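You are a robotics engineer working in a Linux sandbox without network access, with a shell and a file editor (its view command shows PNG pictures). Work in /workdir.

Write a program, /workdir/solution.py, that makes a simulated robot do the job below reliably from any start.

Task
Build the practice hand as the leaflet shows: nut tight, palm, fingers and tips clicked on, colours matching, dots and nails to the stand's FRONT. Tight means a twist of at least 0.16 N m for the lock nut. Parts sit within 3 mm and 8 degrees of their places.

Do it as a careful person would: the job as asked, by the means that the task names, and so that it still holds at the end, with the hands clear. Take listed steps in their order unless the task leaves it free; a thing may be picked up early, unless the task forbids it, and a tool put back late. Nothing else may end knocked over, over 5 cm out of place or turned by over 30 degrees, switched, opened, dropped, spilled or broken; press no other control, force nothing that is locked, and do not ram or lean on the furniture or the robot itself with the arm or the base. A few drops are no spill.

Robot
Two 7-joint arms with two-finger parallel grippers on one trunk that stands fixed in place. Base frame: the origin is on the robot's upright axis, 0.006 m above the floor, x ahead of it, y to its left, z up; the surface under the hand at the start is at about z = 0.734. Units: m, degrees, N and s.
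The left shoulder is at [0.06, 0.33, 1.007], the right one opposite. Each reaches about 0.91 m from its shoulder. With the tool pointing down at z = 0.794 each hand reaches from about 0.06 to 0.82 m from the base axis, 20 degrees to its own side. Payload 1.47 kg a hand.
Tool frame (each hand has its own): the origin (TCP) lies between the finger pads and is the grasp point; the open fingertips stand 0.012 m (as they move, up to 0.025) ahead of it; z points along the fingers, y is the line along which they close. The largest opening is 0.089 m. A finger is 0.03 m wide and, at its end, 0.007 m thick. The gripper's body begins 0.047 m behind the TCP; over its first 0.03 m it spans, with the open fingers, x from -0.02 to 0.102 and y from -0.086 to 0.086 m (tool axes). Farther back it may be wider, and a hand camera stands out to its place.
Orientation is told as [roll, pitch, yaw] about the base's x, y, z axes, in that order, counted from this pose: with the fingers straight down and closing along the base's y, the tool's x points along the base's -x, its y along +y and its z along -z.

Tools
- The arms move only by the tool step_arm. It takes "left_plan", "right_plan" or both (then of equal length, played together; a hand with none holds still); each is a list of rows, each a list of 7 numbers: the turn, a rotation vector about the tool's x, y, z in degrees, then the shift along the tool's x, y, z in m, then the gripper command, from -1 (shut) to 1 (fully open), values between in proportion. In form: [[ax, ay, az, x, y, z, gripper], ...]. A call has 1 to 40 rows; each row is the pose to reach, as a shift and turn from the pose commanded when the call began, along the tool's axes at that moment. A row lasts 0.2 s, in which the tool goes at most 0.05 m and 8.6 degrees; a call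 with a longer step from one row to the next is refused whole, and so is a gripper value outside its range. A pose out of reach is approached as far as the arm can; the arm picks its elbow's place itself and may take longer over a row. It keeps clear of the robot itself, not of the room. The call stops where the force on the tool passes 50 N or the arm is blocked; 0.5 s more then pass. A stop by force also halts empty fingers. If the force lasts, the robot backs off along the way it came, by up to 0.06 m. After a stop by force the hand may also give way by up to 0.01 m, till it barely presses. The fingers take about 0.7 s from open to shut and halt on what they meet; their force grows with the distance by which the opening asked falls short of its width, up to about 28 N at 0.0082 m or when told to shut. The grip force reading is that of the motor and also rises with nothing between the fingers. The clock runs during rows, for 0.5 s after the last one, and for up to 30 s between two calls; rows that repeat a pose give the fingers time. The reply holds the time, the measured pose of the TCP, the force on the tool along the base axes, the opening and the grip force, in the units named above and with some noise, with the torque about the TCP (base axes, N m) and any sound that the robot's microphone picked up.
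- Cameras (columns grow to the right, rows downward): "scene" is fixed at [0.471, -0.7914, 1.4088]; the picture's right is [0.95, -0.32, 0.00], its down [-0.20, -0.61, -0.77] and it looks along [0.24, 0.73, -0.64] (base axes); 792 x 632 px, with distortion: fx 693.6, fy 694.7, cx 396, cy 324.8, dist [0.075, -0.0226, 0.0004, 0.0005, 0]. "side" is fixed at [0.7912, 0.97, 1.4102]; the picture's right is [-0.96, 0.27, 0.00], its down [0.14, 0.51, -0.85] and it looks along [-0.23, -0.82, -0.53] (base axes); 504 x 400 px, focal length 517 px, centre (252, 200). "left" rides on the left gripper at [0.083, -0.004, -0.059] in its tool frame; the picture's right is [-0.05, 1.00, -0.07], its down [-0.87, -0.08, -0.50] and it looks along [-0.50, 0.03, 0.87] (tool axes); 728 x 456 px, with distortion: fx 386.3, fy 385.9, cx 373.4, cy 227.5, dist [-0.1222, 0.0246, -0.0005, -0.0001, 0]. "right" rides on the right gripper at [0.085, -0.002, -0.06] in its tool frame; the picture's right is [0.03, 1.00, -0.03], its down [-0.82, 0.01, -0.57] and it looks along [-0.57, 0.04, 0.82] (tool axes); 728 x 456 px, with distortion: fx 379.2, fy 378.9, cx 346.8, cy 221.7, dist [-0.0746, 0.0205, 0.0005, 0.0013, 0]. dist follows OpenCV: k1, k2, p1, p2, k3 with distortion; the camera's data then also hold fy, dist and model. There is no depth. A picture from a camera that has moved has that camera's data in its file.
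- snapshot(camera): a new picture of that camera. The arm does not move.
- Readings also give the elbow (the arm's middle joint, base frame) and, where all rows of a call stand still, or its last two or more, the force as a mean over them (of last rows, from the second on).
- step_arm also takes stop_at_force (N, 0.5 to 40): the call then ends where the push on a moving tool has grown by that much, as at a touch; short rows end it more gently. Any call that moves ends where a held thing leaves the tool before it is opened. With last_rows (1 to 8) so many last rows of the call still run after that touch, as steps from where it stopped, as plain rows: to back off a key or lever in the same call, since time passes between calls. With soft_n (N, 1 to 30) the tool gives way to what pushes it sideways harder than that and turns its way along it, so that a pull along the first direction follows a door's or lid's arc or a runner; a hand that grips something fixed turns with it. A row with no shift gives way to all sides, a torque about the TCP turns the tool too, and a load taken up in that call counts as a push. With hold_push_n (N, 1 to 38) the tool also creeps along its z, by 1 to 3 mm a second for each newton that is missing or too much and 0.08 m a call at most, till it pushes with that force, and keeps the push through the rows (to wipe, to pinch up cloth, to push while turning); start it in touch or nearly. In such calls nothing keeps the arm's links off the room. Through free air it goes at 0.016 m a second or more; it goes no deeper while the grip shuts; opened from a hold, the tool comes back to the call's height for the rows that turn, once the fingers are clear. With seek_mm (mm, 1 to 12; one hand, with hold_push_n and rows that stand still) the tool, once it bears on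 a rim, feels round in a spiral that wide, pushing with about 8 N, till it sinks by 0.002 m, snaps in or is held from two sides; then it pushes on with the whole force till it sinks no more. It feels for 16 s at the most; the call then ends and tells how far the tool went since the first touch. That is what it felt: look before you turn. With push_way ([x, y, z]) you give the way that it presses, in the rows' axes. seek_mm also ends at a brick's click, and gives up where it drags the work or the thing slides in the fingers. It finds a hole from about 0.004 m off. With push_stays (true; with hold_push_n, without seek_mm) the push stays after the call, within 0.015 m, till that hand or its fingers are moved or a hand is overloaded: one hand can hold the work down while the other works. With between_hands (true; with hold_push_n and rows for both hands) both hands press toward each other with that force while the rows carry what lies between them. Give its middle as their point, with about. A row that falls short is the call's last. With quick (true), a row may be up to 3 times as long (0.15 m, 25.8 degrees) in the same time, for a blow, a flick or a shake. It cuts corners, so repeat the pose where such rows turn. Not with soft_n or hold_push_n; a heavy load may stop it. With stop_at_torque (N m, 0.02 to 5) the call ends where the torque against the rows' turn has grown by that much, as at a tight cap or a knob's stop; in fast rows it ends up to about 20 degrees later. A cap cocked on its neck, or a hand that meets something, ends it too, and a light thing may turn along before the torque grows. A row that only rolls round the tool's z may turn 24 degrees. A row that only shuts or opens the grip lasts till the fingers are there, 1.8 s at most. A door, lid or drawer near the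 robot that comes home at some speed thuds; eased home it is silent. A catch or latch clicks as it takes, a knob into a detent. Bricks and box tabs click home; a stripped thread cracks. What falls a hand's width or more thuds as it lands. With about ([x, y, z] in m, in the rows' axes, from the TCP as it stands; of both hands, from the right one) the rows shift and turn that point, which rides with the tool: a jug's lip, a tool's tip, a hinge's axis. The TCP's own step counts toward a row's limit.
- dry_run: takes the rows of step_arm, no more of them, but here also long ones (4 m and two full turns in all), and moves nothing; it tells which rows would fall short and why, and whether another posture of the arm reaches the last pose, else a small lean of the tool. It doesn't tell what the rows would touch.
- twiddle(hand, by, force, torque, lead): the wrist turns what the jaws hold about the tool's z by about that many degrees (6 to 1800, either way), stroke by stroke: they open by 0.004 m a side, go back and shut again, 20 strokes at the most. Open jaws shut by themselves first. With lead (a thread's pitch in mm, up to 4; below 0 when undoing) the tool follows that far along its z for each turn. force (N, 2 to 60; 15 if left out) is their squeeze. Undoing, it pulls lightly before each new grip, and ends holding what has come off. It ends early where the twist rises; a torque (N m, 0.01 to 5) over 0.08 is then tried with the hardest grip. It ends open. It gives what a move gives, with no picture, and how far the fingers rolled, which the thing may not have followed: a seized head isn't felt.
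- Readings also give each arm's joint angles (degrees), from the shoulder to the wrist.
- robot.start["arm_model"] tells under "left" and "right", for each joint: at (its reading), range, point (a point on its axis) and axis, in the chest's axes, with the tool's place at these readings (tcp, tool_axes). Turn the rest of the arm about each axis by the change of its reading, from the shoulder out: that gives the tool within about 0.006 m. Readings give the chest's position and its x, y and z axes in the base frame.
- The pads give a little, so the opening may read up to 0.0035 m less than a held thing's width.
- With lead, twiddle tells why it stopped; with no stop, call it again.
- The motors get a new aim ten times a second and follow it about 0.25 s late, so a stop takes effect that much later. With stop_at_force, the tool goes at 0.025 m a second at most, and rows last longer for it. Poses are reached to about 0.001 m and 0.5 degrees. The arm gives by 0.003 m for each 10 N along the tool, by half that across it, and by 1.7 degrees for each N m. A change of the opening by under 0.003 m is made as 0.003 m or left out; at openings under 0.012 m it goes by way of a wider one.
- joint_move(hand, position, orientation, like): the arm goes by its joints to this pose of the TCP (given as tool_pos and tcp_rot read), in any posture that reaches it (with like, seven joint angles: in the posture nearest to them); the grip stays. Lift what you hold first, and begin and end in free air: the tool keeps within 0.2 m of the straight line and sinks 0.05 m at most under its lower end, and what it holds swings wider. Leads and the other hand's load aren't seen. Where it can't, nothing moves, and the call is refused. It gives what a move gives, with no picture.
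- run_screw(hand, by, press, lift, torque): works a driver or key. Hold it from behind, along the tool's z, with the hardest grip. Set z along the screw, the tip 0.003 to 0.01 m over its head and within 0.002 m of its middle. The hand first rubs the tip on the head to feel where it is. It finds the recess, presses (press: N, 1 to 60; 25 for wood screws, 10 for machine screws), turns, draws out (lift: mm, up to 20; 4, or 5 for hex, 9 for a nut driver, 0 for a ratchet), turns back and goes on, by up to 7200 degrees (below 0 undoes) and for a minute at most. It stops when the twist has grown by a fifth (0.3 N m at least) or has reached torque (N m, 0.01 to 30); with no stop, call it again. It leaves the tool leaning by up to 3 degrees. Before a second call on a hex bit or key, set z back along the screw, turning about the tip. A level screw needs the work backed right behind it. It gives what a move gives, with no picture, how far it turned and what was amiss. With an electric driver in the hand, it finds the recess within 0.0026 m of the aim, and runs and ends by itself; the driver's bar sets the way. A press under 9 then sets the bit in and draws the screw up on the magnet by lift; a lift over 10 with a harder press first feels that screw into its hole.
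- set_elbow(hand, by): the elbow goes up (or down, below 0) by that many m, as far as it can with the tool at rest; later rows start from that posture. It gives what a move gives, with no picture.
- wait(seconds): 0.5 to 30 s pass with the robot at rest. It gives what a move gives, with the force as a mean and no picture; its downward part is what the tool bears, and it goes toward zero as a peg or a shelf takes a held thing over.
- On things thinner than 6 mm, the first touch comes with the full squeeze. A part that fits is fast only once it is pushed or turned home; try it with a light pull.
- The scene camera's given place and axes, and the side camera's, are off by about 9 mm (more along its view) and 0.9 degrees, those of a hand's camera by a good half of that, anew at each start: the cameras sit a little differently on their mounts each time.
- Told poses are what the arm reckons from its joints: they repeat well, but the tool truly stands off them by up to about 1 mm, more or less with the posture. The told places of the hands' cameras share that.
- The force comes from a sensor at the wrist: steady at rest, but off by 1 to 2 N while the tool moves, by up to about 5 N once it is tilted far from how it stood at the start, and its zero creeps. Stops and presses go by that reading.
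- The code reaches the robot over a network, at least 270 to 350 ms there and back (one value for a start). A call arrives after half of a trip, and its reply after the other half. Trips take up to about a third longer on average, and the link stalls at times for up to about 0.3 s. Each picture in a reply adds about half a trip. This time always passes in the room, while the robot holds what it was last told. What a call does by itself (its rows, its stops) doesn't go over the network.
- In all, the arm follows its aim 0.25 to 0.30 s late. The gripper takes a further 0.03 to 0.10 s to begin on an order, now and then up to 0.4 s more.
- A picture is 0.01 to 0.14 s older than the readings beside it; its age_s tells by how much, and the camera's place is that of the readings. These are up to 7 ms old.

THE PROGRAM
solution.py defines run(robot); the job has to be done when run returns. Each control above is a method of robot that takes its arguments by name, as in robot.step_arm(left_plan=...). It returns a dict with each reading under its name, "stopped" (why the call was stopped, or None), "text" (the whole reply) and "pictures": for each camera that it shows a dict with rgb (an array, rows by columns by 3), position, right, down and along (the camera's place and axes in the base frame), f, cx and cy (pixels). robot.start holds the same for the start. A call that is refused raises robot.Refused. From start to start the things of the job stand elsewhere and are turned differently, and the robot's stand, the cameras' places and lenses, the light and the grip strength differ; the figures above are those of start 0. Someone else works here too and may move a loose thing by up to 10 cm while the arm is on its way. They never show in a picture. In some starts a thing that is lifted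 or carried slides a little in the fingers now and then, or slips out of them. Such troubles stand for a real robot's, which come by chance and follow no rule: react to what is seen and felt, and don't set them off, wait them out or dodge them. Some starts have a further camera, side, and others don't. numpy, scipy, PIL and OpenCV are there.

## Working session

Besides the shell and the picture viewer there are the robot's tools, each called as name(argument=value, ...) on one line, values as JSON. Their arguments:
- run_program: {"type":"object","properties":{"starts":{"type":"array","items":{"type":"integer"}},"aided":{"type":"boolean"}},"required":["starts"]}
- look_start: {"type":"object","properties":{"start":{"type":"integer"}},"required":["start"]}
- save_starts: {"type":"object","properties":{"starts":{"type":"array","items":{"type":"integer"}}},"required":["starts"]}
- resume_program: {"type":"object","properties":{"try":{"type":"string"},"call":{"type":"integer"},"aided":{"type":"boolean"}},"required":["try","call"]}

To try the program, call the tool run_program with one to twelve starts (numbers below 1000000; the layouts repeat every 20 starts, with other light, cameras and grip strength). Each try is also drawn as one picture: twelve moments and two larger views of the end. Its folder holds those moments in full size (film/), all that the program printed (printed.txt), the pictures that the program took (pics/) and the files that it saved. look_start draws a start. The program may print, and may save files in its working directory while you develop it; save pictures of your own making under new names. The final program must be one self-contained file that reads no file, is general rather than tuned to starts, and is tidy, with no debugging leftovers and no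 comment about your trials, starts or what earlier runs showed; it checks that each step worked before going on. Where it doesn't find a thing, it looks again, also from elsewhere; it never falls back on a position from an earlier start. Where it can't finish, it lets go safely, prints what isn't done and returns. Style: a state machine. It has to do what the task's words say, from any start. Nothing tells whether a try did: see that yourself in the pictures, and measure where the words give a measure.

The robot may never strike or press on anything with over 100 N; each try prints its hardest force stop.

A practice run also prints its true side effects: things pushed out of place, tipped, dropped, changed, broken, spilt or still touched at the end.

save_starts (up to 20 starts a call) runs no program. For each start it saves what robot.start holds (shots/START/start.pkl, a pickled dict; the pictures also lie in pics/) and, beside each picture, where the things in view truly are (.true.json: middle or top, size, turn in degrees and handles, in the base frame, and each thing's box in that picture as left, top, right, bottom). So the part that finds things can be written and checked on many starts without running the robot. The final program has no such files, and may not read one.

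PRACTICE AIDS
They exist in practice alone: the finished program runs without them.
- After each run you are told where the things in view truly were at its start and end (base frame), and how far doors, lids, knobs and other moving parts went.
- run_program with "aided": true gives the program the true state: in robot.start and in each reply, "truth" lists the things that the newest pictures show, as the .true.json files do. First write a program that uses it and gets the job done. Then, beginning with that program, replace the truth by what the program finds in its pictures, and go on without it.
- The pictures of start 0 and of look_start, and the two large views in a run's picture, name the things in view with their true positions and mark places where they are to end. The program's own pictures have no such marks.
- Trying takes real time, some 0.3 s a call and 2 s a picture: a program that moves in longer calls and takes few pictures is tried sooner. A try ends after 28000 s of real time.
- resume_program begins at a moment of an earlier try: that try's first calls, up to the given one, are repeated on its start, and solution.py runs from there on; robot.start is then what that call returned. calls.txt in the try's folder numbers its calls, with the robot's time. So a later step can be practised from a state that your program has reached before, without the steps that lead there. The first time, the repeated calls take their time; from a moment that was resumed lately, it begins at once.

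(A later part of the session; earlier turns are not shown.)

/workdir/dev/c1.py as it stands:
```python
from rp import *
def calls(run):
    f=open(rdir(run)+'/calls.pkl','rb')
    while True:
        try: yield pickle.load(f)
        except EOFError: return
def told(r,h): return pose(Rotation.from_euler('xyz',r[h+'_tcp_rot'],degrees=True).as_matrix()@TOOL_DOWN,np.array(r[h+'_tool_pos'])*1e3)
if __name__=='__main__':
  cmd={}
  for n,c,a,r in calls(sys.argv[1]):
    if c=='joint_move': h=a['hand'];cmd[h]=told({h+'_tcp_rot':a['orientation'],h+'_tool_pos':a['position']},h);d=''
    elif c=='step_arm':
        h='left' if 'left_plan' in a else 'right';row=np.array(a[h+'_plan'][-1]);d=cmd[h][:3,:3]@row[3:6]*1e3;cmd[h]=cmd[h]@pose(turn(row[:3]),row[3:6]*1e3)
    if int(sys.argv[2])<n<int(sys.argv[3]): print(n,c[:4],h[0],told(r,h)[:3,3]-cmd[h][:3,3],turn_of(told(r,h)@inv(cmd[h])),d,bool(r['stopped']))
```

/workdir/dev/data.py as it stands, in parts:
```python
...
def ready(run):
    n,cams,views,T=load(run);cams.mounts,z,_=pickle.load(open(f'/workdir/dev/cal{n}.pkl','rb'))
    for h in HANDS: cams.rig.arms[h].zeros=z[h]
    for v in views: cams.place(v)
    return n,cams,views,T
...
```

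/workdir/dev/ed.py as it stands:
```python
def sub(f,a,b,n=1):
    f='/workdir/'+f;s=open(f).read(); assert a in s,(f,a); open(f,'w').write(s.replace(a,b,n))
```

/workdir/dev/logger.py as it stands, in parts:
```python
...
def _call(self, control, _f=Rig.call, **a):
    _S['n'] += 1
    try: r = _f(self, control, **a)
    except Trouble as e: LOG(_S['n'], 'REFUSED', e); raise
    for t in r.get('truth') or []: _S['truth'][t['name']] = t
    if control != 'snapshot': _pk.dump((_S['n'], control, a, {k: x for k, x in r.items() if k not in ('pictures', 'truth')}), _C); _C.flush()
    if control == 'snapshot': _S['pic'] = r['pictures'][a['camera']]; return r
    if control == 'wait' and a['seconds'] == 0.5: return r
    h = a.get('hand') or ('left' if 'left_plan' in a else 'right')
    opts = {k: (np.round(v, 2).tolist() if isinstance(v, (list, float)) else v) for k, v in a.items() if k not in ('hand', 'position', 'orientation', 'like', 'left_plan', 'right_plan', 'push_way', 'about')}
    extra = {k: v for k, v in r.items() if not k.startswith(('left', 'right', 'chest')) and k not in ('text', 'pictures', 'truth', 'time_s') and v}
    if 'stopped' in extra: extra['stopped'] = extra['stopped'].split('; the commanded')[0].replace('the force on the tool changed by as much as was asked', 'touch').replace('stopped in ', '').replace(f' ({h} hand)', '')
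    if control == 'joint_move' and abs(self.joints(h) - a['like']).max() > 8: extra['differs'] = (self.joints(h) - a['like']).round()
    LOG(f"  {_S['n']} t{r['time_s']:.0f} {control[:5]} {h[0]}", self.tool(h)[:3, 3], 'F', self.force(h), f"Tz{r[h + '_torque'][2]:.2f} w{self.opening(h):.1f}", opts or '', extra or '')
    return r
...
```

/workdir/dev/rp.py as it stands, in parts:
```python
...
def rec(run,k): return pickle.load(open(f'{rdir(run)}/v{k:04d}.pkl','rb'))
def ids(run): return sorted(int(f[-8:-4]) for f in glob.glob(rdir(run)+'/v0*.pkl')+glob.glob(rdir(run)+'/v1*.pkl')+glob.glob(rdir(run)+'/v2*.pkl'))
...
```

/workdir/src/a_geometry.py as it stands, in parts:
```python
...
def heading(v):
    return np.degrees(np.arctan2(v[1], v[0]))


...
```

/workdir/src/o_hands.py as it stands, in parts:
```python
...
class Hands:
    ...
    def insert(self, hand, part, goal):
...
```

run_program(starts=[2,3,7], aided=true)

```text
start 2: the program ran to its end; ended at 2369 s after 1229 calls; force stops 0; side effects: none; picture: runs/010_start2/film.png
truly, at the start (base frame, m): wrist collar middle [0.623, 0.362, 0.754], turned -85.0 degrees; wrist sleeve middle [0.827, 0.026, 0.773], turned 8.0 degrees; lock nut middle [0.581, 0.464, 0.753], turned 24.0 degrees; practice palm middle [0.75, 0.026, 0.798], turned -85.0 degrees; practice thumb middle [0.786, 0.394, 0.757], turned -55.0 degrees; practice index finger middle [0.678, 0.54, 0.756], turned 104.0 degrees; practice middle finger middle [0.705, 0.321, 0.779], turned 19.0 degrees; practice ring finger middle [0.683, 0.484, 0.776], turned -153.0 degrees; practice little finger middle [0.686, 0.363, 0.769], turned -24.0 degrees; red nail fingertip middle [0.694, 0.018, 0.757], turned 79.0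 degrees; pink nail fingertip middle [0.695, -0.127, 0.755], turned 168.0 degrees; purple nail fingertip middle [0.558, 0.107, 0.756], turned 50.0 degrees; teal nail fingertip middle [0.661, -0.049, 0.755], turned -61.0 degrees; yellow nail fingertip middle [0.655, 0.02, 0.754], turned 98.0 degrees; practice hand stand middle [0.674, 0.194, 0.801], turned -85.0 degrees; practice hand board middle [0.684, 0.194, 0.747], turned -85.0 degrees
truly, at the end (base frame, m): wrist collar middle [0.671, 0.176, 0.774], turned -137.0 degrees; wrist sleeve middle [0.671, 0.176, 0.799], turned 36.0 degrees; lock nut middle [0.67, 0.176, 0.831], turned -105.0 degrees; practice palm middle [0.67, 0.162, 0.891], turned -93.0 degrees; practice thumb middle [0.667, 0.115, 0.903], turned -96.0 degrees; practice index finger middle [0.668, 0.142, 0.957], turned -93.0 degrees; practice middle finger middle [0.67, 0.165, 0.962], turned -96.0 degrees; practice ring finger middle [0.671, 0.187, 0.959], turned -97.0 degrees; practice little finger middle [0.673, 0.21, 0.951], turned -93.0 degrees; red nail fingertip middle [0.662, 0.117, 0.934], turned -96.0 degrees; pink nail fingertip middle [0.695, -0.127, 0.755], turned 168.0 degrees; purple nail fingertip middle [0.558, 0.108, 0.756], turned 50.0 degrees; teal nail fingertip middle [0.662, -0.049, 0.755], turned -61.0 degrees; yellow nail fingertip middle [0.655, 0.021, 0.754], turned 97.0 degrees; guest towel middle [0.674, -0.389, 0.76], its own corners [[0.625, -0.345, 0.742], [0.69, -0.402, 0.745], [0.761, -0.481, 0.745], [0.715, -0.279, 0.745]], 35% lying open
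put_on: the little finger slipped out of the jaws
locate: the left arm was stopped: stopped (left hand): the held thing left the tool; the commanded pose is now the measured one
set_down: something is under the little finger
recover: joint_move was refused: it found no way there; nothing moved
set_down: joint_move was refused: it found no way there; nothing moved
set_down: joint_move was refused: it found no way there; nothing moved
set_down: joint_move was refused: it found no way there; nothing moved
set_down: joint_move was refused: it found no way there; nothing moved
set_down: joint_move was refused: it found no way there; nothing moved
check: the thumb tip is not on its seat
Not done: thumb tip, index tip, middle tip, ring tip, little tip

start 3: the program ran to its end; ended at 623 s after 315 calls; force stops 0; side effects: none; picture: runs/010_start3/film.png
truly, at the start (base frame, m): wrist collar middle [0.523, 0.268, 0.745], turned -135.0 degrees; wrist sleeve middle [0.712, -0.279, 0.768], turned -12.0 degrees; lock nut middle [0.603, 0.334, 0.748], turned 132.0 degrees; practice palm middle [0.765, -0.107, 0.793], turned -86.0 degrees; practice thumb middle [0.682, 0.325, 0.752], turned 31.0 degrees; practice index finger middle [0.703, 0.384, 0.769], turned -57.0 degrees; practice middle finger middle [0.723, 0.188, 0.774], turned 128.0 degrees; practice ring finger middle [0.714, 0.339, 0.771], turned -62.0 degrees; practice little finger middle [0.711, 0.226, 0.763], turned -58.0 degrees; red nail fingertip middle [0.553, -0.149, 0.743], turned -89.0 degrees; pink nail fingertip middle [0.744, -0.32, 0.75], turned 113.0 degrees; purple nail fingertip middle [0.588, -0.085, 0.75], turned 165.0 degrees; teal nail fingertip middle [0.606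, -0.343, 0.747], turned -149.0 degrees; yellow nail fingertip middle [0.843, -0.081, 0.749], turned 85.0 degrees; staff t-shirt middle [0.672, 0.61, 0.784], its own corners (two of the hem, then the upper outer ends) [[0.708, 0.712, 0.74], [0.692, 0.679, 0.739], [0.625, 0.704, 0.769], [0.64, 0.705, 0.742]], the middle of its top edge [0.654, 0.55, 0.816], 12% lying open; wash tub middle [0.666, 0.607, 0.774], turned 4.0 degrees
truly, at the end (base frame, m): wrist collar middle [0.693, 0.062, 0.769], turned -61.0 degrees; wrist sleeve middle [0.693, 0.062, 0.794], turned 17.0 degrees; lock nut middle [0.693, 0.062, 0.826], turned 10.0 degrees; practice palm middle [0.765, -0.107, 0.793], turned -86.0 degrees; practice thumb middle [0.682, 0.325, 0.752], turned 31.0 degrees; practice index finger middle [0.703, 0.384, 0.769], turned -57.0 degrees; practice middle finger middle [0.724, 0.188, 0.774], turned 128.0 degrees; practice ring finger middle [0.714, 0.339, 0.771], turned -62.0 degrees; practice little finger middle [0.711, 0.226, 0.763], turned -58.0 degrees; red nail fingertip middle [0.553, -0.149, 0.743], turned -89.0 degrees; pink nail fingertip middle [0.745, -0.32, 0.75], turned 113.0 degrees; purple nail fingertip middle [0.588, -0.085, 0.75], turned 165.0 degrees; teal nail fingertip middle [0.606, -0.343, 0.747], turned -149.0 degrees; yellow nail fingertip middle [0.843, -0.081, 0.749], turned 85.0 degrees; guest towel middle [0.679, -0.52, 0.755], its own corners [[0.631, -0.475, 0.737], [0.695, -0.534, 0.74], [0.764, -0.614, 0.74], [0.723, -0.411, 0.739]], 35% lying open; staff t-shirt middle [0.672, 0.61, 0.784], its own corners (two of the hem, then the upper outer ends) [[0.708, 0.712, 0.74], [0.692, 0.679, 0.739], [0.625, 0.704, 0.769], [0.64,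 0.705, 0.742]], the middle of its top edge [0.654, 0.55, 0.816], 12% lying open
pick: no way to grip the palm
pick: no way to grip the palm
pick: no way to grip the palm
pick: no way to grip the palm
pick: no way to grip the palm
pick: no way to grip the palm
pick: no way to grip the palm
pick: no way to grip the palm
pick: no way to grip the palm
pick: no way to grip the palm
pick: no way to grip the palm
pick: no way to grip the palm
Not done: palm, thumb finger, index finger, middle finger, ring finger, little finger, thumb tip, index tip, middle tip, ring tip, little tip

start 7: the program ran to its end; ended at 705 s after 371 calls; force stops 0; side effects: none; picture: runs/010_start7/film.png
truly, at the start (base frame, m): wrist collar middle [0.555, 0.314, 0.755], turned -12.0 degrees; wrist sleeve middle [0.711, -0.167, 0.778], turned -32.0 degrees; lock nut middle [0.645, 0.337, 0.758], turned -28.0 degrees; practice palm middle [0.79, -0.147, 0.769], turned -131.0 degrees; practice thumb middle [0.594, 0.192, 0.762], turned 112.0 degrees; practice index finger middle [0.731, 0.387, 0.76], turned -46.0 degrees; practice middle finger middle [0.75, 0.148, 0.784], turned -7.0 degrees; practice ring finger middle [0.733, 0.33, 0.781], turned 33.0 degrees; practice little finger middle [0.747, 0.232, 0.759], turned -77.0 degrees; red nail fingertip middle [0.597, -0.242, 0.757], turned 70.0 degrees; pink nail fingertip middle [0.666, -0.371, 0.752], turned 22.0 degrees; purple nail fingertip middle [0.709, -0.084, 0.76], turned -161.0 degrees; teal nail fingertip middle [0.657, -0.152, 0.76], turned -73.0 degrees; yellow nail fingertip middle [0.73, -0.331, 0.759], turned -110.0 degrees
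truly, at the end (base frame, m): wrist collar middle [0.722, 0.047, 0.779], turned 63.0 degrees; wrist sleeve middle [0.722, 0.048, 0.804], turned -41.0 degrees; lock nut middle [0.722, 0.047, 0.836], turned -158.0 degrees; practice palm middle [0.79, -0.147, 0.769], turned -131.0 degrees; practice thumb middle [0.594, 0.192, 0.762], turned 112.0 degrees; practice index finger middle [0.731, 0.387, 0.76], turned -46.0 degrees; practice middle finger middle [0.75, 0.148, 0.784], turned -7.0 degrees; practice ring finger middle [0.733, 0.33, 0.781], turned 33.0 degrees; practice little finger middle [0.747, 0.232, 0.759], turned -77.0 degrees; red nail fingertip middle [0.597, -0.242, 0.757], turned 70.0 degrees; pink nail fingertip middle [0.666, -0.371, 0.752], turned 22.0 degrees; purple nail fingertip middle [0.709, -0.084, 0.76], turned -161.0 degrees; teal nail fingertip middle [0.657, -0.152, 0.76], turned -73.0 degrees; yellow nail fingertip middle [0.73, -0.331, 0.759], turned -110.0 degrees; guest towel middle [0.701, -0.535, 0.765], its own corners [[0.654, -0.49, 0.746], [0.717, -0.549, 0.75], [0.785, -0.63, 0.749], [0.746, -0.426, 0.749]], 35% lying open; staff t-shirt middle [0.707, 0.596, 0.793], its own corners (two of the hem, then the upper outer ends) [[0.745, 0.697, 0.749], [0.728, 0.664, 0.749], [0.662, 0.69, 0.779], [0.677, 0.691, 0.752]], the middle of its top edge [0.689, 0.536, 0.826], 12% lying open
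locate: the sleeve is not where it seemed to be
pick: no way to grip the palm
pick: no way to grip the palm
pick: no way to grip the palm
pick: no way to grip the palm
pick: no way to grip the palm
pick: no way to grip the palm
pick: no way to grip the palm
pick: no way to grip the palm
pick: no way to grip the palm
pick: no way to grip the palm
pick: no way to grip the palm
pick: no way to grip the palm
Not done: palm, thumb finger, index finger, middle finger, ring finger, little finger, thumb tip, index tip, middle tip, ring tip, little tip
```

```bash
cd /workdir && for s in 2 3 7; do echo == $s; sed -n '/^tighten/,/^misfit/p' runs/010_start$s/log.txt | grep -A1 -E 'stop_at_torque|err' | grep -v '^--' | grep -E 'torque|stroke|err' | sed -E "s/.*(F \[.*)\{'stop_at_torque': 0.3\}/\1/; s/.*\| err/err/" | cut -c1-130 | tail -$([ $s = 2 ] && echo 60 || echo 14); done
```

```text
== 2
F [-1.   0.4  0.5] Tz-0.01 w41.0  
stroke 0 150 -0.01 -0.01
err [ 0.3 -1.  -9.5] true tilt 0 yaw -172.0
F [-2.6  2.3  0.3] Tz0.05 w41.4  
stroke 1 150 -0.02 0.04
F [-2.1  2.4  0.5] Tz0.03 w41.4  
stroke 2 150 0.0 0.02
F [-2.3  1.   0.7] Tz0.01 w41.0  
stroke 3 150 0.0 0.0
err [ 0.3 -0.  -7.5] true tilt 0 yaw 98.0
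F [ 0.7 -0.4  0.4] Tz0.00 w39.9  
stroke 4 150 0.0 0.0
F [-1.1  0.3  0.8] Tz0.02 w40.7  
stroke 5 150 -0.01 0.02
F [-0.4  0.5  0.5] Tz0.01 w41.4  
stroke 6 150 -0.01 0.01
err [ 0.3 -0.  -5.5] true tilt 0 yaw 8.0
F [-1.1  0.8  0.7] Tz0.02 w42.2  
stroke 7 150 -0.01 0.02
F [-0.5  1.4  0.9] Tz-0.01 w41.4  
stroke 8 150 -0.02 -0.01
F [-0.3  0.2  0.3] Tz0.04 w41.0  
stroke 9 150 -0.01 0.04
err [ 0.3 -0.  -3.5] true tilt 0 yaw -82.0
F [-0.5 -0.1  1. ] Tz0.01 w39.9  
stroke 10 150 -0.01 0.01
F [-1.  -0.2  1.3] Tz0.00 w40.7  
stroke 11 150 -0.01 -0.0
F [-0.5  0.6  0.8] Tz-0.01 w41.4  
stroke 12 150 -0.01 -0.01
err [ 0.3 -0.  -1.5] true tilt 0 yaw -171.0
F [-0.2  0.5  1.2] Tz-0.02 w42.2  
stroke 13 150 -0.02 -0.02
F [0.7 2.4 0.8] Tz-0.29 w42.2  {'stopped': 'row 20: the torque grew by the amount asked', 'stopped in row 20 (left hand)': 'the to
stroke 14 150 -0.01 -0.29
err [ 0.3 -0.   0.5] true tilt 0 yaw -99.0
F [-1.1  1.2  1.6] Tz-0.11 w41.4  {'stopped': 'row 2: the torque grew by the amount asked', 'stopped in row 2 (left hand)': 'the t
stroke 15 150 -0.02 -0.1
err [ 0.3 -0.   0.5] true tilt 0 yaw -94.0
F [0.  1.6 0.8] Tz-0.17 w40.7  {'stopped': 'row 3: the torque grew by the amount asked', 'stopped in row 3 (left hand)': 'the torq
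stroke 16 150 -0.01 -0.17
err [ 0.3 -0.   0.5] true tilt 0 yaw -96.0
err [ 0.3 -0.   0.5] true tilt 0 yaw -96.0
== 3
stroke 12 150 0.01 -0.03
err [ 0.6  0.5 -1.4] true tilt 0 yaw -63.0
F [-1.3  1.6 -0.3] Tz-0.04 w41.1  
stroke 13 150 -0.01 -0.04
F [ 3.  -0.6 -0.4] Tz-0.23 w41.1  {'stopped': 'row 20: the torque grew by the amount asked', 'stopped in row 20 (left hand)': 'the
stroke 14 150 0.01 -0.22
err [ 0.6  0.5 -0.4] true tilt 0 yaw 11.0
F [ 1.2 -0.3 -0.5] Tz-0.39 w40.0  {'stopped': 'row 3: the torque grew by the amount asked', 'stopped in row 3 (left hand)': 'the t
stroke 15 150 0.01 -0.4
err [ 0.6  0.5 -0.4] true tilt 0 yaw 5.0
F [-1.6  0.3  0.7] Tz-0.19 w41.1  {'stopped': 'row 2: the torque grew by the amount asked', 'stopped in row 2 (left hand)': 'the t
stroke 16 150 0.01 -0.19
err [ 0.6  0.5 -0.4] true tilt 0 yaw 10.0
err [ 0.6  0.5 -0.4] true tilt 0 yaw 10.0
== 7
F [-2.4  0.5  0.1] Tz0.01 w41.6  
stroke 22 90 -0.08 0.01
F [-0.4 -1.1  0.2] Tz-0.03 w40.9  
stroke 23 90 -0.06 -0.03
F [ 1.9 -0.2  0.2] Tz-0.27 w41.6  {'stopped': 'row 12: the torque grew by the amount asked', 'stopped in row 12 (left hand)': 'the
stroke 24 90 -0.07 -0.27
err [ 0.3  1.5 -0.5] true tilt 0 yaw -157.0
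F [-2.8  1.5  0.7] Tz-0.61 w39.9  {'stopped': 'row 2: the torque grew by the amount asked', 'stopped in row 2 (left hand)': 'the t
stroke 25 90 -0.06 -0.61
err [ 0.3  1.5 -0.5] true tilt 0 yaw -158.0
F [-2.7  2.3  0.4] Tz-0.65 w39.9  {'stopped': 'row 2: the torque grew by the amount asked', 'stopped in row 2 (left hand)': 'the t
stroke 26 90 -0.05 -0.65
err [ 0.3  1.5 -0.5] true tilt 0 yaw -158.0
err [ 0.3  1.5 -0.5] true tilt 0 yaw -158.0
```

```bash
cd /workdir && sed -n '/^misfit.*nut/,$p' runs/010_start2/log.txt | grep -B1 -E 'hold_push|^misfit' | grep -v -E '^--|snap' | cut -c1-420 | head -42
```

```text
misfit (0s) nut q0.69 [ 0.2 -0.4 -1.1] [0.1 0.2 0. ] SEAT [674.3 193.  831.5] tilt 0.0 yaw -84.7 | err [ 0.3 -0.   0.5] true tilt 0 yaw -96.0
  278 t567 step_ l [672.7 204.5 905.8] F [0.8 0.9 1.8] Tz-0.10 w30.8 {'stop_at_force': 5.0} {'stopped': 'row 21: touch', 'stopped in row 21 (left hand)': "the force on the tool changed by as much as was asked; the commanded pose now lies on the row's line, as far along as the tool got"}
misfit (0s) palm q0.70 [ 0.  -0.2  1.9] [-0.1  0.   0.1] SEAT [675.6 179.4 888.5] tilt 0.0 yaw -84.7 | err [ 0.6 -0.6 -2.5] true tilt 0 yaw -85.0
  335 t667 step_ l [680.2 130.  919.3] F [0.  1.  1.8] Tz0.00 w19.8 {'stop_at_force': 5.0} {'stopped': 'row 17: touch', 'stopped in row 17 (left hand)': "the force on the tool changed by as much as was asked; the commanded pose now lies on the row's line, as far along as the tool got"}
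misfit (0s) thumb finger q0.54 [1.5 1.7 1.8] [-0.1  0.5 -0.5] SEAT [680.  132.2 901. ] tilt 0.0 yaw -84.7 | err [-1.   1.2 -2. ] true tilt 0 yaw -85.0
  389 t763 step_ r [676.4 150.7 985.4] F [ 5.   1.9 -2. ] Tz0.20 w16.3 {'stop_at_force': 5.0} {'stopped': 'row 9: touch', 'stopped in row 9 (right hand)': "the force on the tool changed by as much as was asked; the commanded pose now lies on the row's line, as far along as the tool got"}
  390 t782 step_ r [676.  150.3 980.8] F [ 4.6 -6.6  7.9] Tz0.13 w16.0 {'hold_push_n': 10, 'seek_mm': 3} {'the right tool went since the first touch': [-0.0002, 0.0002, -0.0001]}
  391 t783 step_ r [676.4 150.4 980.7] F [ 4.4 -7.3 11.9] Tz-0.02 w16.0 {'stop_at_force': 5.0} 
misfit (0s) index finger q0.29 [ 0.3  0.7 -3.6] [ 0.6 -0.1  0.3] SEAT [677.5 158.6 955. ] tilt 0.0 yaw -84.7 | err [-0.5  3.6 -2. ] true tilt 0 yaw -84.0
  430 t849 step_ l [674.  191.9 974.9] F [0.4 1.  1.9] Tz-0.04 w17.1 {'stop_at_force': 5.0} {'stopped': 'row 17: touch', 'stops so far': 1, 'stopped in row 17 (left hand)': "the force on the tool changed by as much as was asked; the commanded pose now lies on the row's line, as far along as the tool got"}
misfit (0s) middle finger q0.68 [-0.1  0.5  0.8] [ 0.4  1.6 -3.1] SEAT [675.4 181.5 959.5] tilt 0.0 yaw -84.7 | err [-0.6  3.5 -2.5] true tilt 0 yaw -86.0
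  467 t910 step_ l [673.  206.9 982.1] F [-0.6  1.1  0.3] Tz0.01 w16.3 {'stop_at_force': 5.0} {'stopped': 'row 6: touch', 'stops so far': 1, 'stopped in row 6 (left hand)': "the force on the tool changed by as much as was asked; the commanded pose now lies on the row's line, as far along as the tool got"}
  468 t925 step_ l [672.7 206.2 973. ] F [0.3 1.2 1.7] Tz0.00 w16.3 {'hold_push_n': 10, 'seek_mm': 3} {'stopped': 'row 3: it sank and bears again, or is held from two sides', 'the left tool went since the first touch': [-0.0005, -0.0008, -0.0093], 'stops so far': 1, 'stopped in row 3 (left hand)': 'it sank and bears again, or is held from two sides; the commanded pose is now the measured one'}
  469 t927 step_ l [673.1 206.5 972.9] F [0.7 1.3 0.9] Tz0.01 w16.3 {'stop_at_force': 5.0} {'stopped': 'row 5: touch', 'stops so far': 1, 'stopped in row 5 (left hand)': "the force on the tool changed by as much as was asked; the commanded pose now lies on the row's line, as far along as the tool got"}
misfit (0s) ring finger q0.39 [-0.3  0.1  2. ] [ 0.3  2.  -0.8] SEAT [673.2 204.4 956.5] tilt 0.0 yaw -84.7 | err [-0.8  3.4 -2.5] true tilt 0 yaw -88.0
  700 t1344 step_ l [672.6 241.5 975.9] F [-1.   1.3  1.2] Tz0.07 w15.6 {'stop_at_force': 5.0} {'stopped': 'row 5: touch', 'stops so far': 1, 'stopped in row 5 (left hand)': "the force on the tool changed by as much as was asked; the commanded pose now lies on the row's line, as far along as the tool got"}
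  701 t1351 step_ l [673.5 238.5 968.5] F [-0.2  0.9  0.4] Tz0.20 w15.2 {'hold_push_n': 10, 'seek_mm': 3} {'stopped': 'row 3: it sank and bears again, or is held from two sides', 'the left tool went since the first touch': [0.0011, -0.0028, -0.0073], 'stops so far': 1, 'stopped in row 3 (left hand)': 'it sank and bears again, or is held from two sides; the commanded pose is now the measured one'}
  702 t1353 step_ l [673.5 238.5 968.5] F [-0.5  0.8  0.8] Tz0.12 w15.2 {'stop_at_force': 5.0} {'stopped': 'row 6: touch', 'stops so far': 1, 'stopped in row 6 (left hand)': "the force on the tool changed by as much as was asked; the commanded pose now lies on the row's line, as far along as the tool got"}
  703 t1371 step_ l [673.7 237.6 964.6] F [-2.4  0.8  8.2] Tz0.04 w15.2 {'hold_push_n': 10, 'seek_mm': 3} {'the left tool went since the first touch': [0.0, -0.0007, -0.004], 'stops so far': 1}
  704 t1372 step_ l [673.2 237.9 964.7] F [0.  0.4 0.8] Tz0.07 w15.2 {'stop_at_force': 5.0} {'stopped': 'row 4: touch', 'stops so far': 1, 'stopped in row 4 (left hand)': "the force on the tool changed by as much as was asked; the commanded pose now lies on the row's line, as far along as the tool got"}
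misfit (0s) little finger q0.35 [ 0.6  5.4 -0.8] [ 0.3 -0.4 -1.3] SEAT [671.1 227.3 949. ] tilt 0.0 yaw -84.7 | err [-1.9  1.3 -2. ] true tilt 0 yaw -86.0
  815 t1568 step_ l [681.1 121.4 949.8] F [-0.3  1.3  1.3] Tz-0.01 w20.1 {'stop_at_force': 5.0} {'stopped': 'row 8: touch', 'stops so far': 1, 'stopped in row 8 (left hand)': "the force on the tool changed by as much as was asked; the commanded pose now lies on the row's line, as far along as the tool got"}
  816 t1586 step_ l [680.1 119.1 949. ] F [ 0.3 -3.2  8.6] Tz-0.03 w20.1 {'hold_push_n': 10, 'seek_mm': 3} {'the left tool went since the first touch': [-0.0011, -0.0024, -0.001], 'stops so far': 1}
  817 t1588 step_ l [680.1 119.1 949.1] F [-1.   1.3  0.8] Tz0.00 w20.1 {'stop_at_force': 5.0} {'stopped': 'row 4: touch', 'stops so far': 1, 'stopped in row 4 (left hand)': "the force on the tool changed by as much as was asked; the commanded pose now lies on the row's line, as far along as the tool got"}
  818 t1598 step_ l [672.5 112.7 949.6] F [5.8 2.1 8.3] Tz-0.12 w19.8 {'hold_push_n': 10, 'seek_mm': 3} {'the left tool went since the first touch': [-0.0078, -0.0061, 0.0009], 'stops so far': 1}
  819 t1600 step_ l [675.9 113.4 950.7] F [2.2 1.2 1.8] Tz-0.05 w19.8 {'stop_at_force': 5.0} {'stopped': 'row 8: touch', 'stops so far': 1, 'stopped in row 8 (left hand)': "the force on the tool changed by as much as was asked; the commanded pose now lies on the row's line, as far along as the tool got"}
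  820 t1617 step_ l [676.7 111.8 948.4] F [-3.3  1.6 10.3] Tz-0.21 w20.1 {'hold_push_n': 10, 'seek_mm': 3} {'the left tool went since the first touch': [0.0002, -0.0013, -0.0011], 'stops so far': 1}
  821 t1620 step_ l [678.3 108.2 939.5] F [-8.8  1.3 34.5] Tz-0.01 w20.1 {'hold_push_n': 36.0} {'stops so far': 1}
misfit TROUBLE the thumb tip is not on its seat
```

```bash
cd /workdir && python - <<'E'
import sys;sys.path.insert(0,'/workdir/dev')
from ed import sub
sub('dev/logger.py',"('left', 'right', 'chest')","('left', 'right', 'chest', 'stopped ', 'stops so')")
E
cd dev; cat > r1.py <<'E'
from c1 import *
for run in ('10_2','10_3','10_7'):
    C=list(calls(run));k=[n for n,c,a,r in C if 'stop_at_torque' in a];print(run)
    for n,c,a,r in C:
        if k[-3]-1<=n<=k[-1]+2: print(' ',n,'turn' if 'stop_at_torque' in a else '    ',round(heading(told(r,'left')[:3,1]),1),r['left_torque'],r['left_ft_force'],r['left_gripper_width'],r['left_grip_force'])
        if n+1 in ids(run) and k[-3]<n<k[-1]+3:
            T=rec(run,n+1)['truth'];print('   ',[(x,T[x]['yaw']) for x in ('lock nut','practice hand stand','wrist sleeve','wrist collar')])
C=list(calls('10_2'))
for n,c,a,r in C:
    if n in (279,): print(r['text'])
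    if a.get('hold_push_n')==36: print(n,{k:v for k,v in r.items() if not k.startswith(('left','right','chest','text'))})
E
python r1.py; grep -E "^  (27[6-9]|28[0-2]|33[4-8]|38[0-9]|39[0-4]|43[0-3]) " -A1 ../runs/010_start2/log.txt | sed "s/, 'stopped in.*//" | grep -v snap| cut -c1-200
```

```text
10_2
  232      -29.7 [-0.04, -0.02, -0.01] [-0.3, 0.3, 0.6] 0.0422 27.2
  233 turn -171.2 [-0.07, 0.21, -0.29] [0.7, 2.4, 0.8] 0.0422 27.7
  234      -170.6 [-0.09, 0.03, -0.01] [0.2, 0.6, 0.6] 0.0502 0.2
  235      -29.0 [-0.04, -0.05, -0.02] [-0.4, 0.2, 0.6] 0.0502 0.1
    [('lock nut', -99.0), ('practice hand stand', -85.0), ('wrist sleeve', 44.0), ('wrist collar', -128.0)]
  237      -29.2 [-0.18, -0.13, -0.13] [-1.8, 1.2, 1.0] 0.0422 27.6
  238 turn -31.6 [-0.02, 0.1, -0.11] [-1.1, 1.2, 1.6] 0.0414 26.6
  239      -31.4 [-0.05, -0.05, -0.02] [-0.4, 0.3, 0.6] 0.0498 0.1
  240      -29.4 [-0.08, -0.02, -0.01] [-0.2, 0.5, 0.6] 0.0498 0.1
    [('lock nut', -94.0), ('practice hand stand', -85.0), ('wrist sleeve', 44.0), ('wrist collar', -128.0)]
  242      -29.4 [-0.22, -0.36, -0.06] [0.0, 1.0, 0.4] 0.0414 27.7
  243 turn -38.2 [-0.15, -0.17, -0.17] [0.0, 1.6, 0.8] 0.0407 25.8
  244      -38.1 [-0.04, -0.03, -0.01] [-0.3, 0.3, 0.5] 0.0498 0.0
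  245      -29.3 [-0.06, 0.01, 0.0] [-0.2, 0.4, 0.8] 0.0498 0.0
    [('lock nut', -96.0), ('practice hand stand', -84.0), ('wrist sleeve', 45.0), ('wrist collar', -128.0)]
10_3
  224      -35.9 [0.05, 0.03, -0.01] [0.4, 0.2, -0.7] 0.042 27.1
  225 turn -179.5 [-0.13, 0.11, -0.23] [3.0, -0.6, -0.4] 0.0411 26.5
  226      -179.1 [-0.06, 0.07, -0.04] [0.6, 0.4, -0.5] 0.0504 0.0
  227      -35.4 [0.01, 0.03, 0.01] [0.6, 0.3, -1.0] 0.0504 0.2
    [('lock nut', 11.0), ('practice hand stand', -86.0), ('wrist sleeve', 17.0), ('wrist collar', -60.0)]
  229      -35.8 [0.08, 0.24, 0.09] [0.1, -2.2, 0.2] 0.0411 27.5
  230 turn -49.1 [0.08, 0.1, -0.39] [1.2, -0.3, -0.5] 0.04 24.6
  231      -48.4 [0.01, 0.01, 0.01] [0.3, 0.2, -0.6] 0.0499 0.2
  232      -35.3 [0.04, 0.04, 0.01] [0.4, 0.1, -0.8] 0.0499 0.1
    [('lock nut', 5.0), ('practice hand stand', -86.0), ('wrist sleeve', 17.0), ('wrist collar', -61.0)]
  234      -35.5 [0.18, 0.4, 0.0] [1.0, 0.0, -0.2] 0.0416 27.8
  235 turn -37.2 [-0.1, -0.04, -0.19] [-1.6, 0.3, 0.7] 0.0411 28.4
  236      -36.5 [0.06, 0.05, 0.01] [0.5, -0.1, -0.7] 0.0499 0.0
  237      -35.5 [0.01, 0.01, 0.0] [0.2, 0.2, -1.0] 0.0499 0.2
    [('lock nut', 10.0), ('practice hand stand', -86.0), ('wrist sleeve', 17.0), ('wrist collar', -61.0)]
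10_7
  280      -67.1 [-0.12, -0.06, -0.06] [-0.7, 0.7, 0.4] 0.0416 27.8
  281 turn -150.2 [-0.17, 0.04, -0.27] [1.9, -0.2, 0.2] 0.0416 27.7
  282      -149.6 [-0.07, -0.01, -0.02] [0.0, 0.2, -0.3] 0.0497 0.0
  283      -66.4 [-0.1, -0.09, -0.06] [-0.7, 0.5, -0.1] 0.0497 0.1
    [('lock nut', -157.0), ('practice hand stand', -87.0), ('wrist sleeve', -39.0), ('wrist collar', 64.0)]
  285      -66.5 [-0.19, 0.01, 0.03] [1.4, -1.0, 0.2] 0.0399 27.5
  286 turn -67.4 [-0.21, 0.05, -0.61] [-2.8, 1.5, 0.7] 0.0399 28.0
  287      -66.4 [-0.13, -0.07, -0.07] [-0.5, 0.8, -0.2] 0.05 0.1
  288      -66.4 [-0.08, -0.05, -0.05] [-0.2, 0.4, -0.3] 0.05 0.1
    [('lock nut', -158.0), ('practice hand stand', -88.0), ('wrist sleeve', -40.0), ('wrist collar', 63.0)]
  290      -65.9 [-0.1, 0.02, 0.0] [-1.0, 0.6, 0.7] 0.0399 27.7
  291 turn -67.6 [-0.4, -0.15, -0.65] [-2.7, 2.3, 0.4] 0.0399 27.7
  292      -67.6 [-0.13, -0.04, -0.06] [-0.3, 0.7, 0.0] 0.05 0.0
  293      -66.5 [-0.09, -0.02, -0.04] [-0.3, 0.4, 0.3] 0.05 0.0
    [('lock nut', -158.0), ('practice hand stand', -88.0), ('wrist sleeve', -41.0), ('wrist collar', 63.0)]
time_s: 570.1
left_tool_pos: [0.6726, 0.2049, 0.904]
left_tcp_rot: [-1.5, 61.1, 94.1]
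left_ft_force: [-12.0, 5.6, 34.1]
left_mean force: [-9.54, 4.68, 28.12]
left_torque: [-0.25, 0.55, -0.11]
left_gripper_width: 0.0308
left_grip_force: 27.3
left_joint angles: [-25.4, 39.1, 24.9, 92.4, 52.8, 63.9, -120.6]
left_elbow: [0.27, 0.4051, 1.2041]
right_tool_pos: [0.5614, 0.1909, 0.9314]
right_tcp_rot: [-15.6, -52.0, 20.0]
right_ft_force: [-0.2, -0.3, 0.2]
right_mean force: [-0.17, -0.28, 0.08]
right_torque: [0.01, 0.04, 0.04]
right_gripper_width: 0.0889
right_grip_force: 0.1
right_joint angles: [61.6, 36.4, -9.3, 87.3, -64.2, 40.7, -91.2]
right_elbow: [0.17, -0.144, 1.2119]
left joints allow a turn about the tool's z of: [110.0, -300.0]
chest position: [-0.0009, -0.0002, 1.007]
chest axes: [[1.0, 0.0, 0.0011], [0.0, 1.0, 0.0001], [-0.0011, -0.0001, 1.0]]
heard: snap
279 {'stopped': None, 'time_s': 570.1, 'heard': 'snap'}
336 {'stopped': None, 'time_s': 669.5, 'heard': 'snap'}
392 {'stopped': 'stopped in row 10 (right hand): the arm was blocked; the commanded pose is now the measured one', 'time_s': 786.6, 'heard': 'snap', 'stops so far': 1, 'stopped in row 10 (right hand)': 'the arm was blocked; the commanded pose is now the measured one'}
431 {'stopped': None, 'time_s': 851.8, 'heard': 'snap', 'stops so far': 1}
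470 {'stopped': None, 'time_s': 930.0, 'heard': 'snap', 'stops so far': 1}
705 {'stopped': None, 'time_s': 1375.1, 'heard': 'snap', 'stops so far': 1}
821 {'stopped': None, 'time_s': 1620.3, 'stops so far': 1}
sight_held (0s) q0.68 [676.  180.  909.3] tilt 0.5 yaw -84.6 | err [1.  0.  0.3] true tilt 0 yaw -84.0 inhand [-50.3  -0.2  42.4]
--
  277 t562 step_ l [673.  204.6 922.7] F [ 0.5  0.8 -0.2] Tz-0.07 w30.8 {'stop_at_force': 5.0} 
  278 t567 step_ l [672.7 204.5 905.8] F [0.8 0.9 1.8] Tz-0.10 w30.8 {'stop_at_force': 5.0} {'stopped': 'row 21: touch'
release left
  281 t573 step_ l [672.8 205.1 904.3] F [0.5 0.8 0.8] Tz-0.07 w38.0  
  282 t576 step_ l [665.  278.  925.4] F [0.6 0.6 0.7] Tz-0.08 w38.0  
--
  334 t662 step_ l [680.1 129.5 932.6] F [0.3 0.6 0.6] Tz-0.01 w19.8 {'stop_at_force': 5.0} 
  335 t667 step_ l [680.2 130.  919.3] F [0.  1.  1.8] Tz0.00 w19.8 {'stop_at_force': 5.0} {'stopped': 'row 17: touch'
release left
  338 t673 step_ l [681.  128.9 917.3] F [0.3 0.8 0.8] Tz-0.01 w27.0  
  339 t675 step_ l [679.5 142.7 936.5] F [0.2 0.7 0.6] Tz-0.01 w27.0  
--
  380 t752 joint l [ 498.2  332.3 1130. ] F [ 0.3 -0.1  0.2] Tz0.02 w25.1  
  381 t754 joint l [ 588.3  181.5 1039. ] F [0.3 0.5 0.5] Tz-0.04 w25.1  
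sight_held (0s) q0.40 [677.5 158.8 974.3] tilt 0.1 yaw -83.6 | err [ 0.5 -0.2  0.3] true tilt 1 yaw -82.0 inhand [36.2  0.2 34.8]
--
  385 t759 step_ r [675.  150.9 993.6] F [ 2.1  0.6 -0.7] Tz0.24 w16.3 {'stop_at_force': 5.0} 
sight_held (0s) q0.38 [676.1 158.7 971.5] tilt 0.2 yaw -83.8 | err [0.1 0.7 1.5] true tilt 1 yaw -83.0 inhand [35.9  0.2 35.2]
--
  388 t761 step_ r [673.9 151.8 993.2] F [ 1.6  0.6 -0.3] Tz0.16 w16.3 {'stop_at_force': 5.0} 
  389 t763 step_ r [676.4 150.7 985.4] F [ 5.   1.9 -2. ] Tz0.20 w16.3 {'stop_at_force': 5.0} {'stopped': 'row 9: touch'
  390 t782 step_ r [676.  150.3 980.8] F [ 4.6 -6.6  7.9] Tz0.13 w16.0 {'hold_push_n': 10, 'seek_mm': 3} {'the right tool went since the first touch': [-0.0002, 0.0002, -0.0001]}
  391 t783 step_ r [676.4 150.4 980.7] F [ 4.4 -7.3 11.9] Tz-0.02 w16.0 {'stop_at_force': 5.0} 
release right
  394 t789 step_ r [677.4 151.8 970.7] F [ 1.9  0.5 -0.5] Tz0.23 w23.2  {'stops so far': 1}
  395 t791 step_ r [670.8 117.6 995.5] F [ 1.7  0.7 -0.6] Tz0.19 w23.2  {'stops so far': 1}
--
  430 t849 step_ l [674.  191.9 974.9] F [0.4 1.  1.9] Tz-0.04 w17.1 {'stop_at_force': 5.0} {'stopped': 'row 17: touch', 'stops so far': 1
release left
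  433 t854 step_ l [674.2 190.2 969.2] F [0.4 1.4 0.8] Tz-0.04 w23.9  {'stops so far': 1}
  434 t857 step_ l [668.  226.9 983.3] F [0.5 1.1 0.8] Tz-0.05 w23.9  {'stops so far': 1}
```

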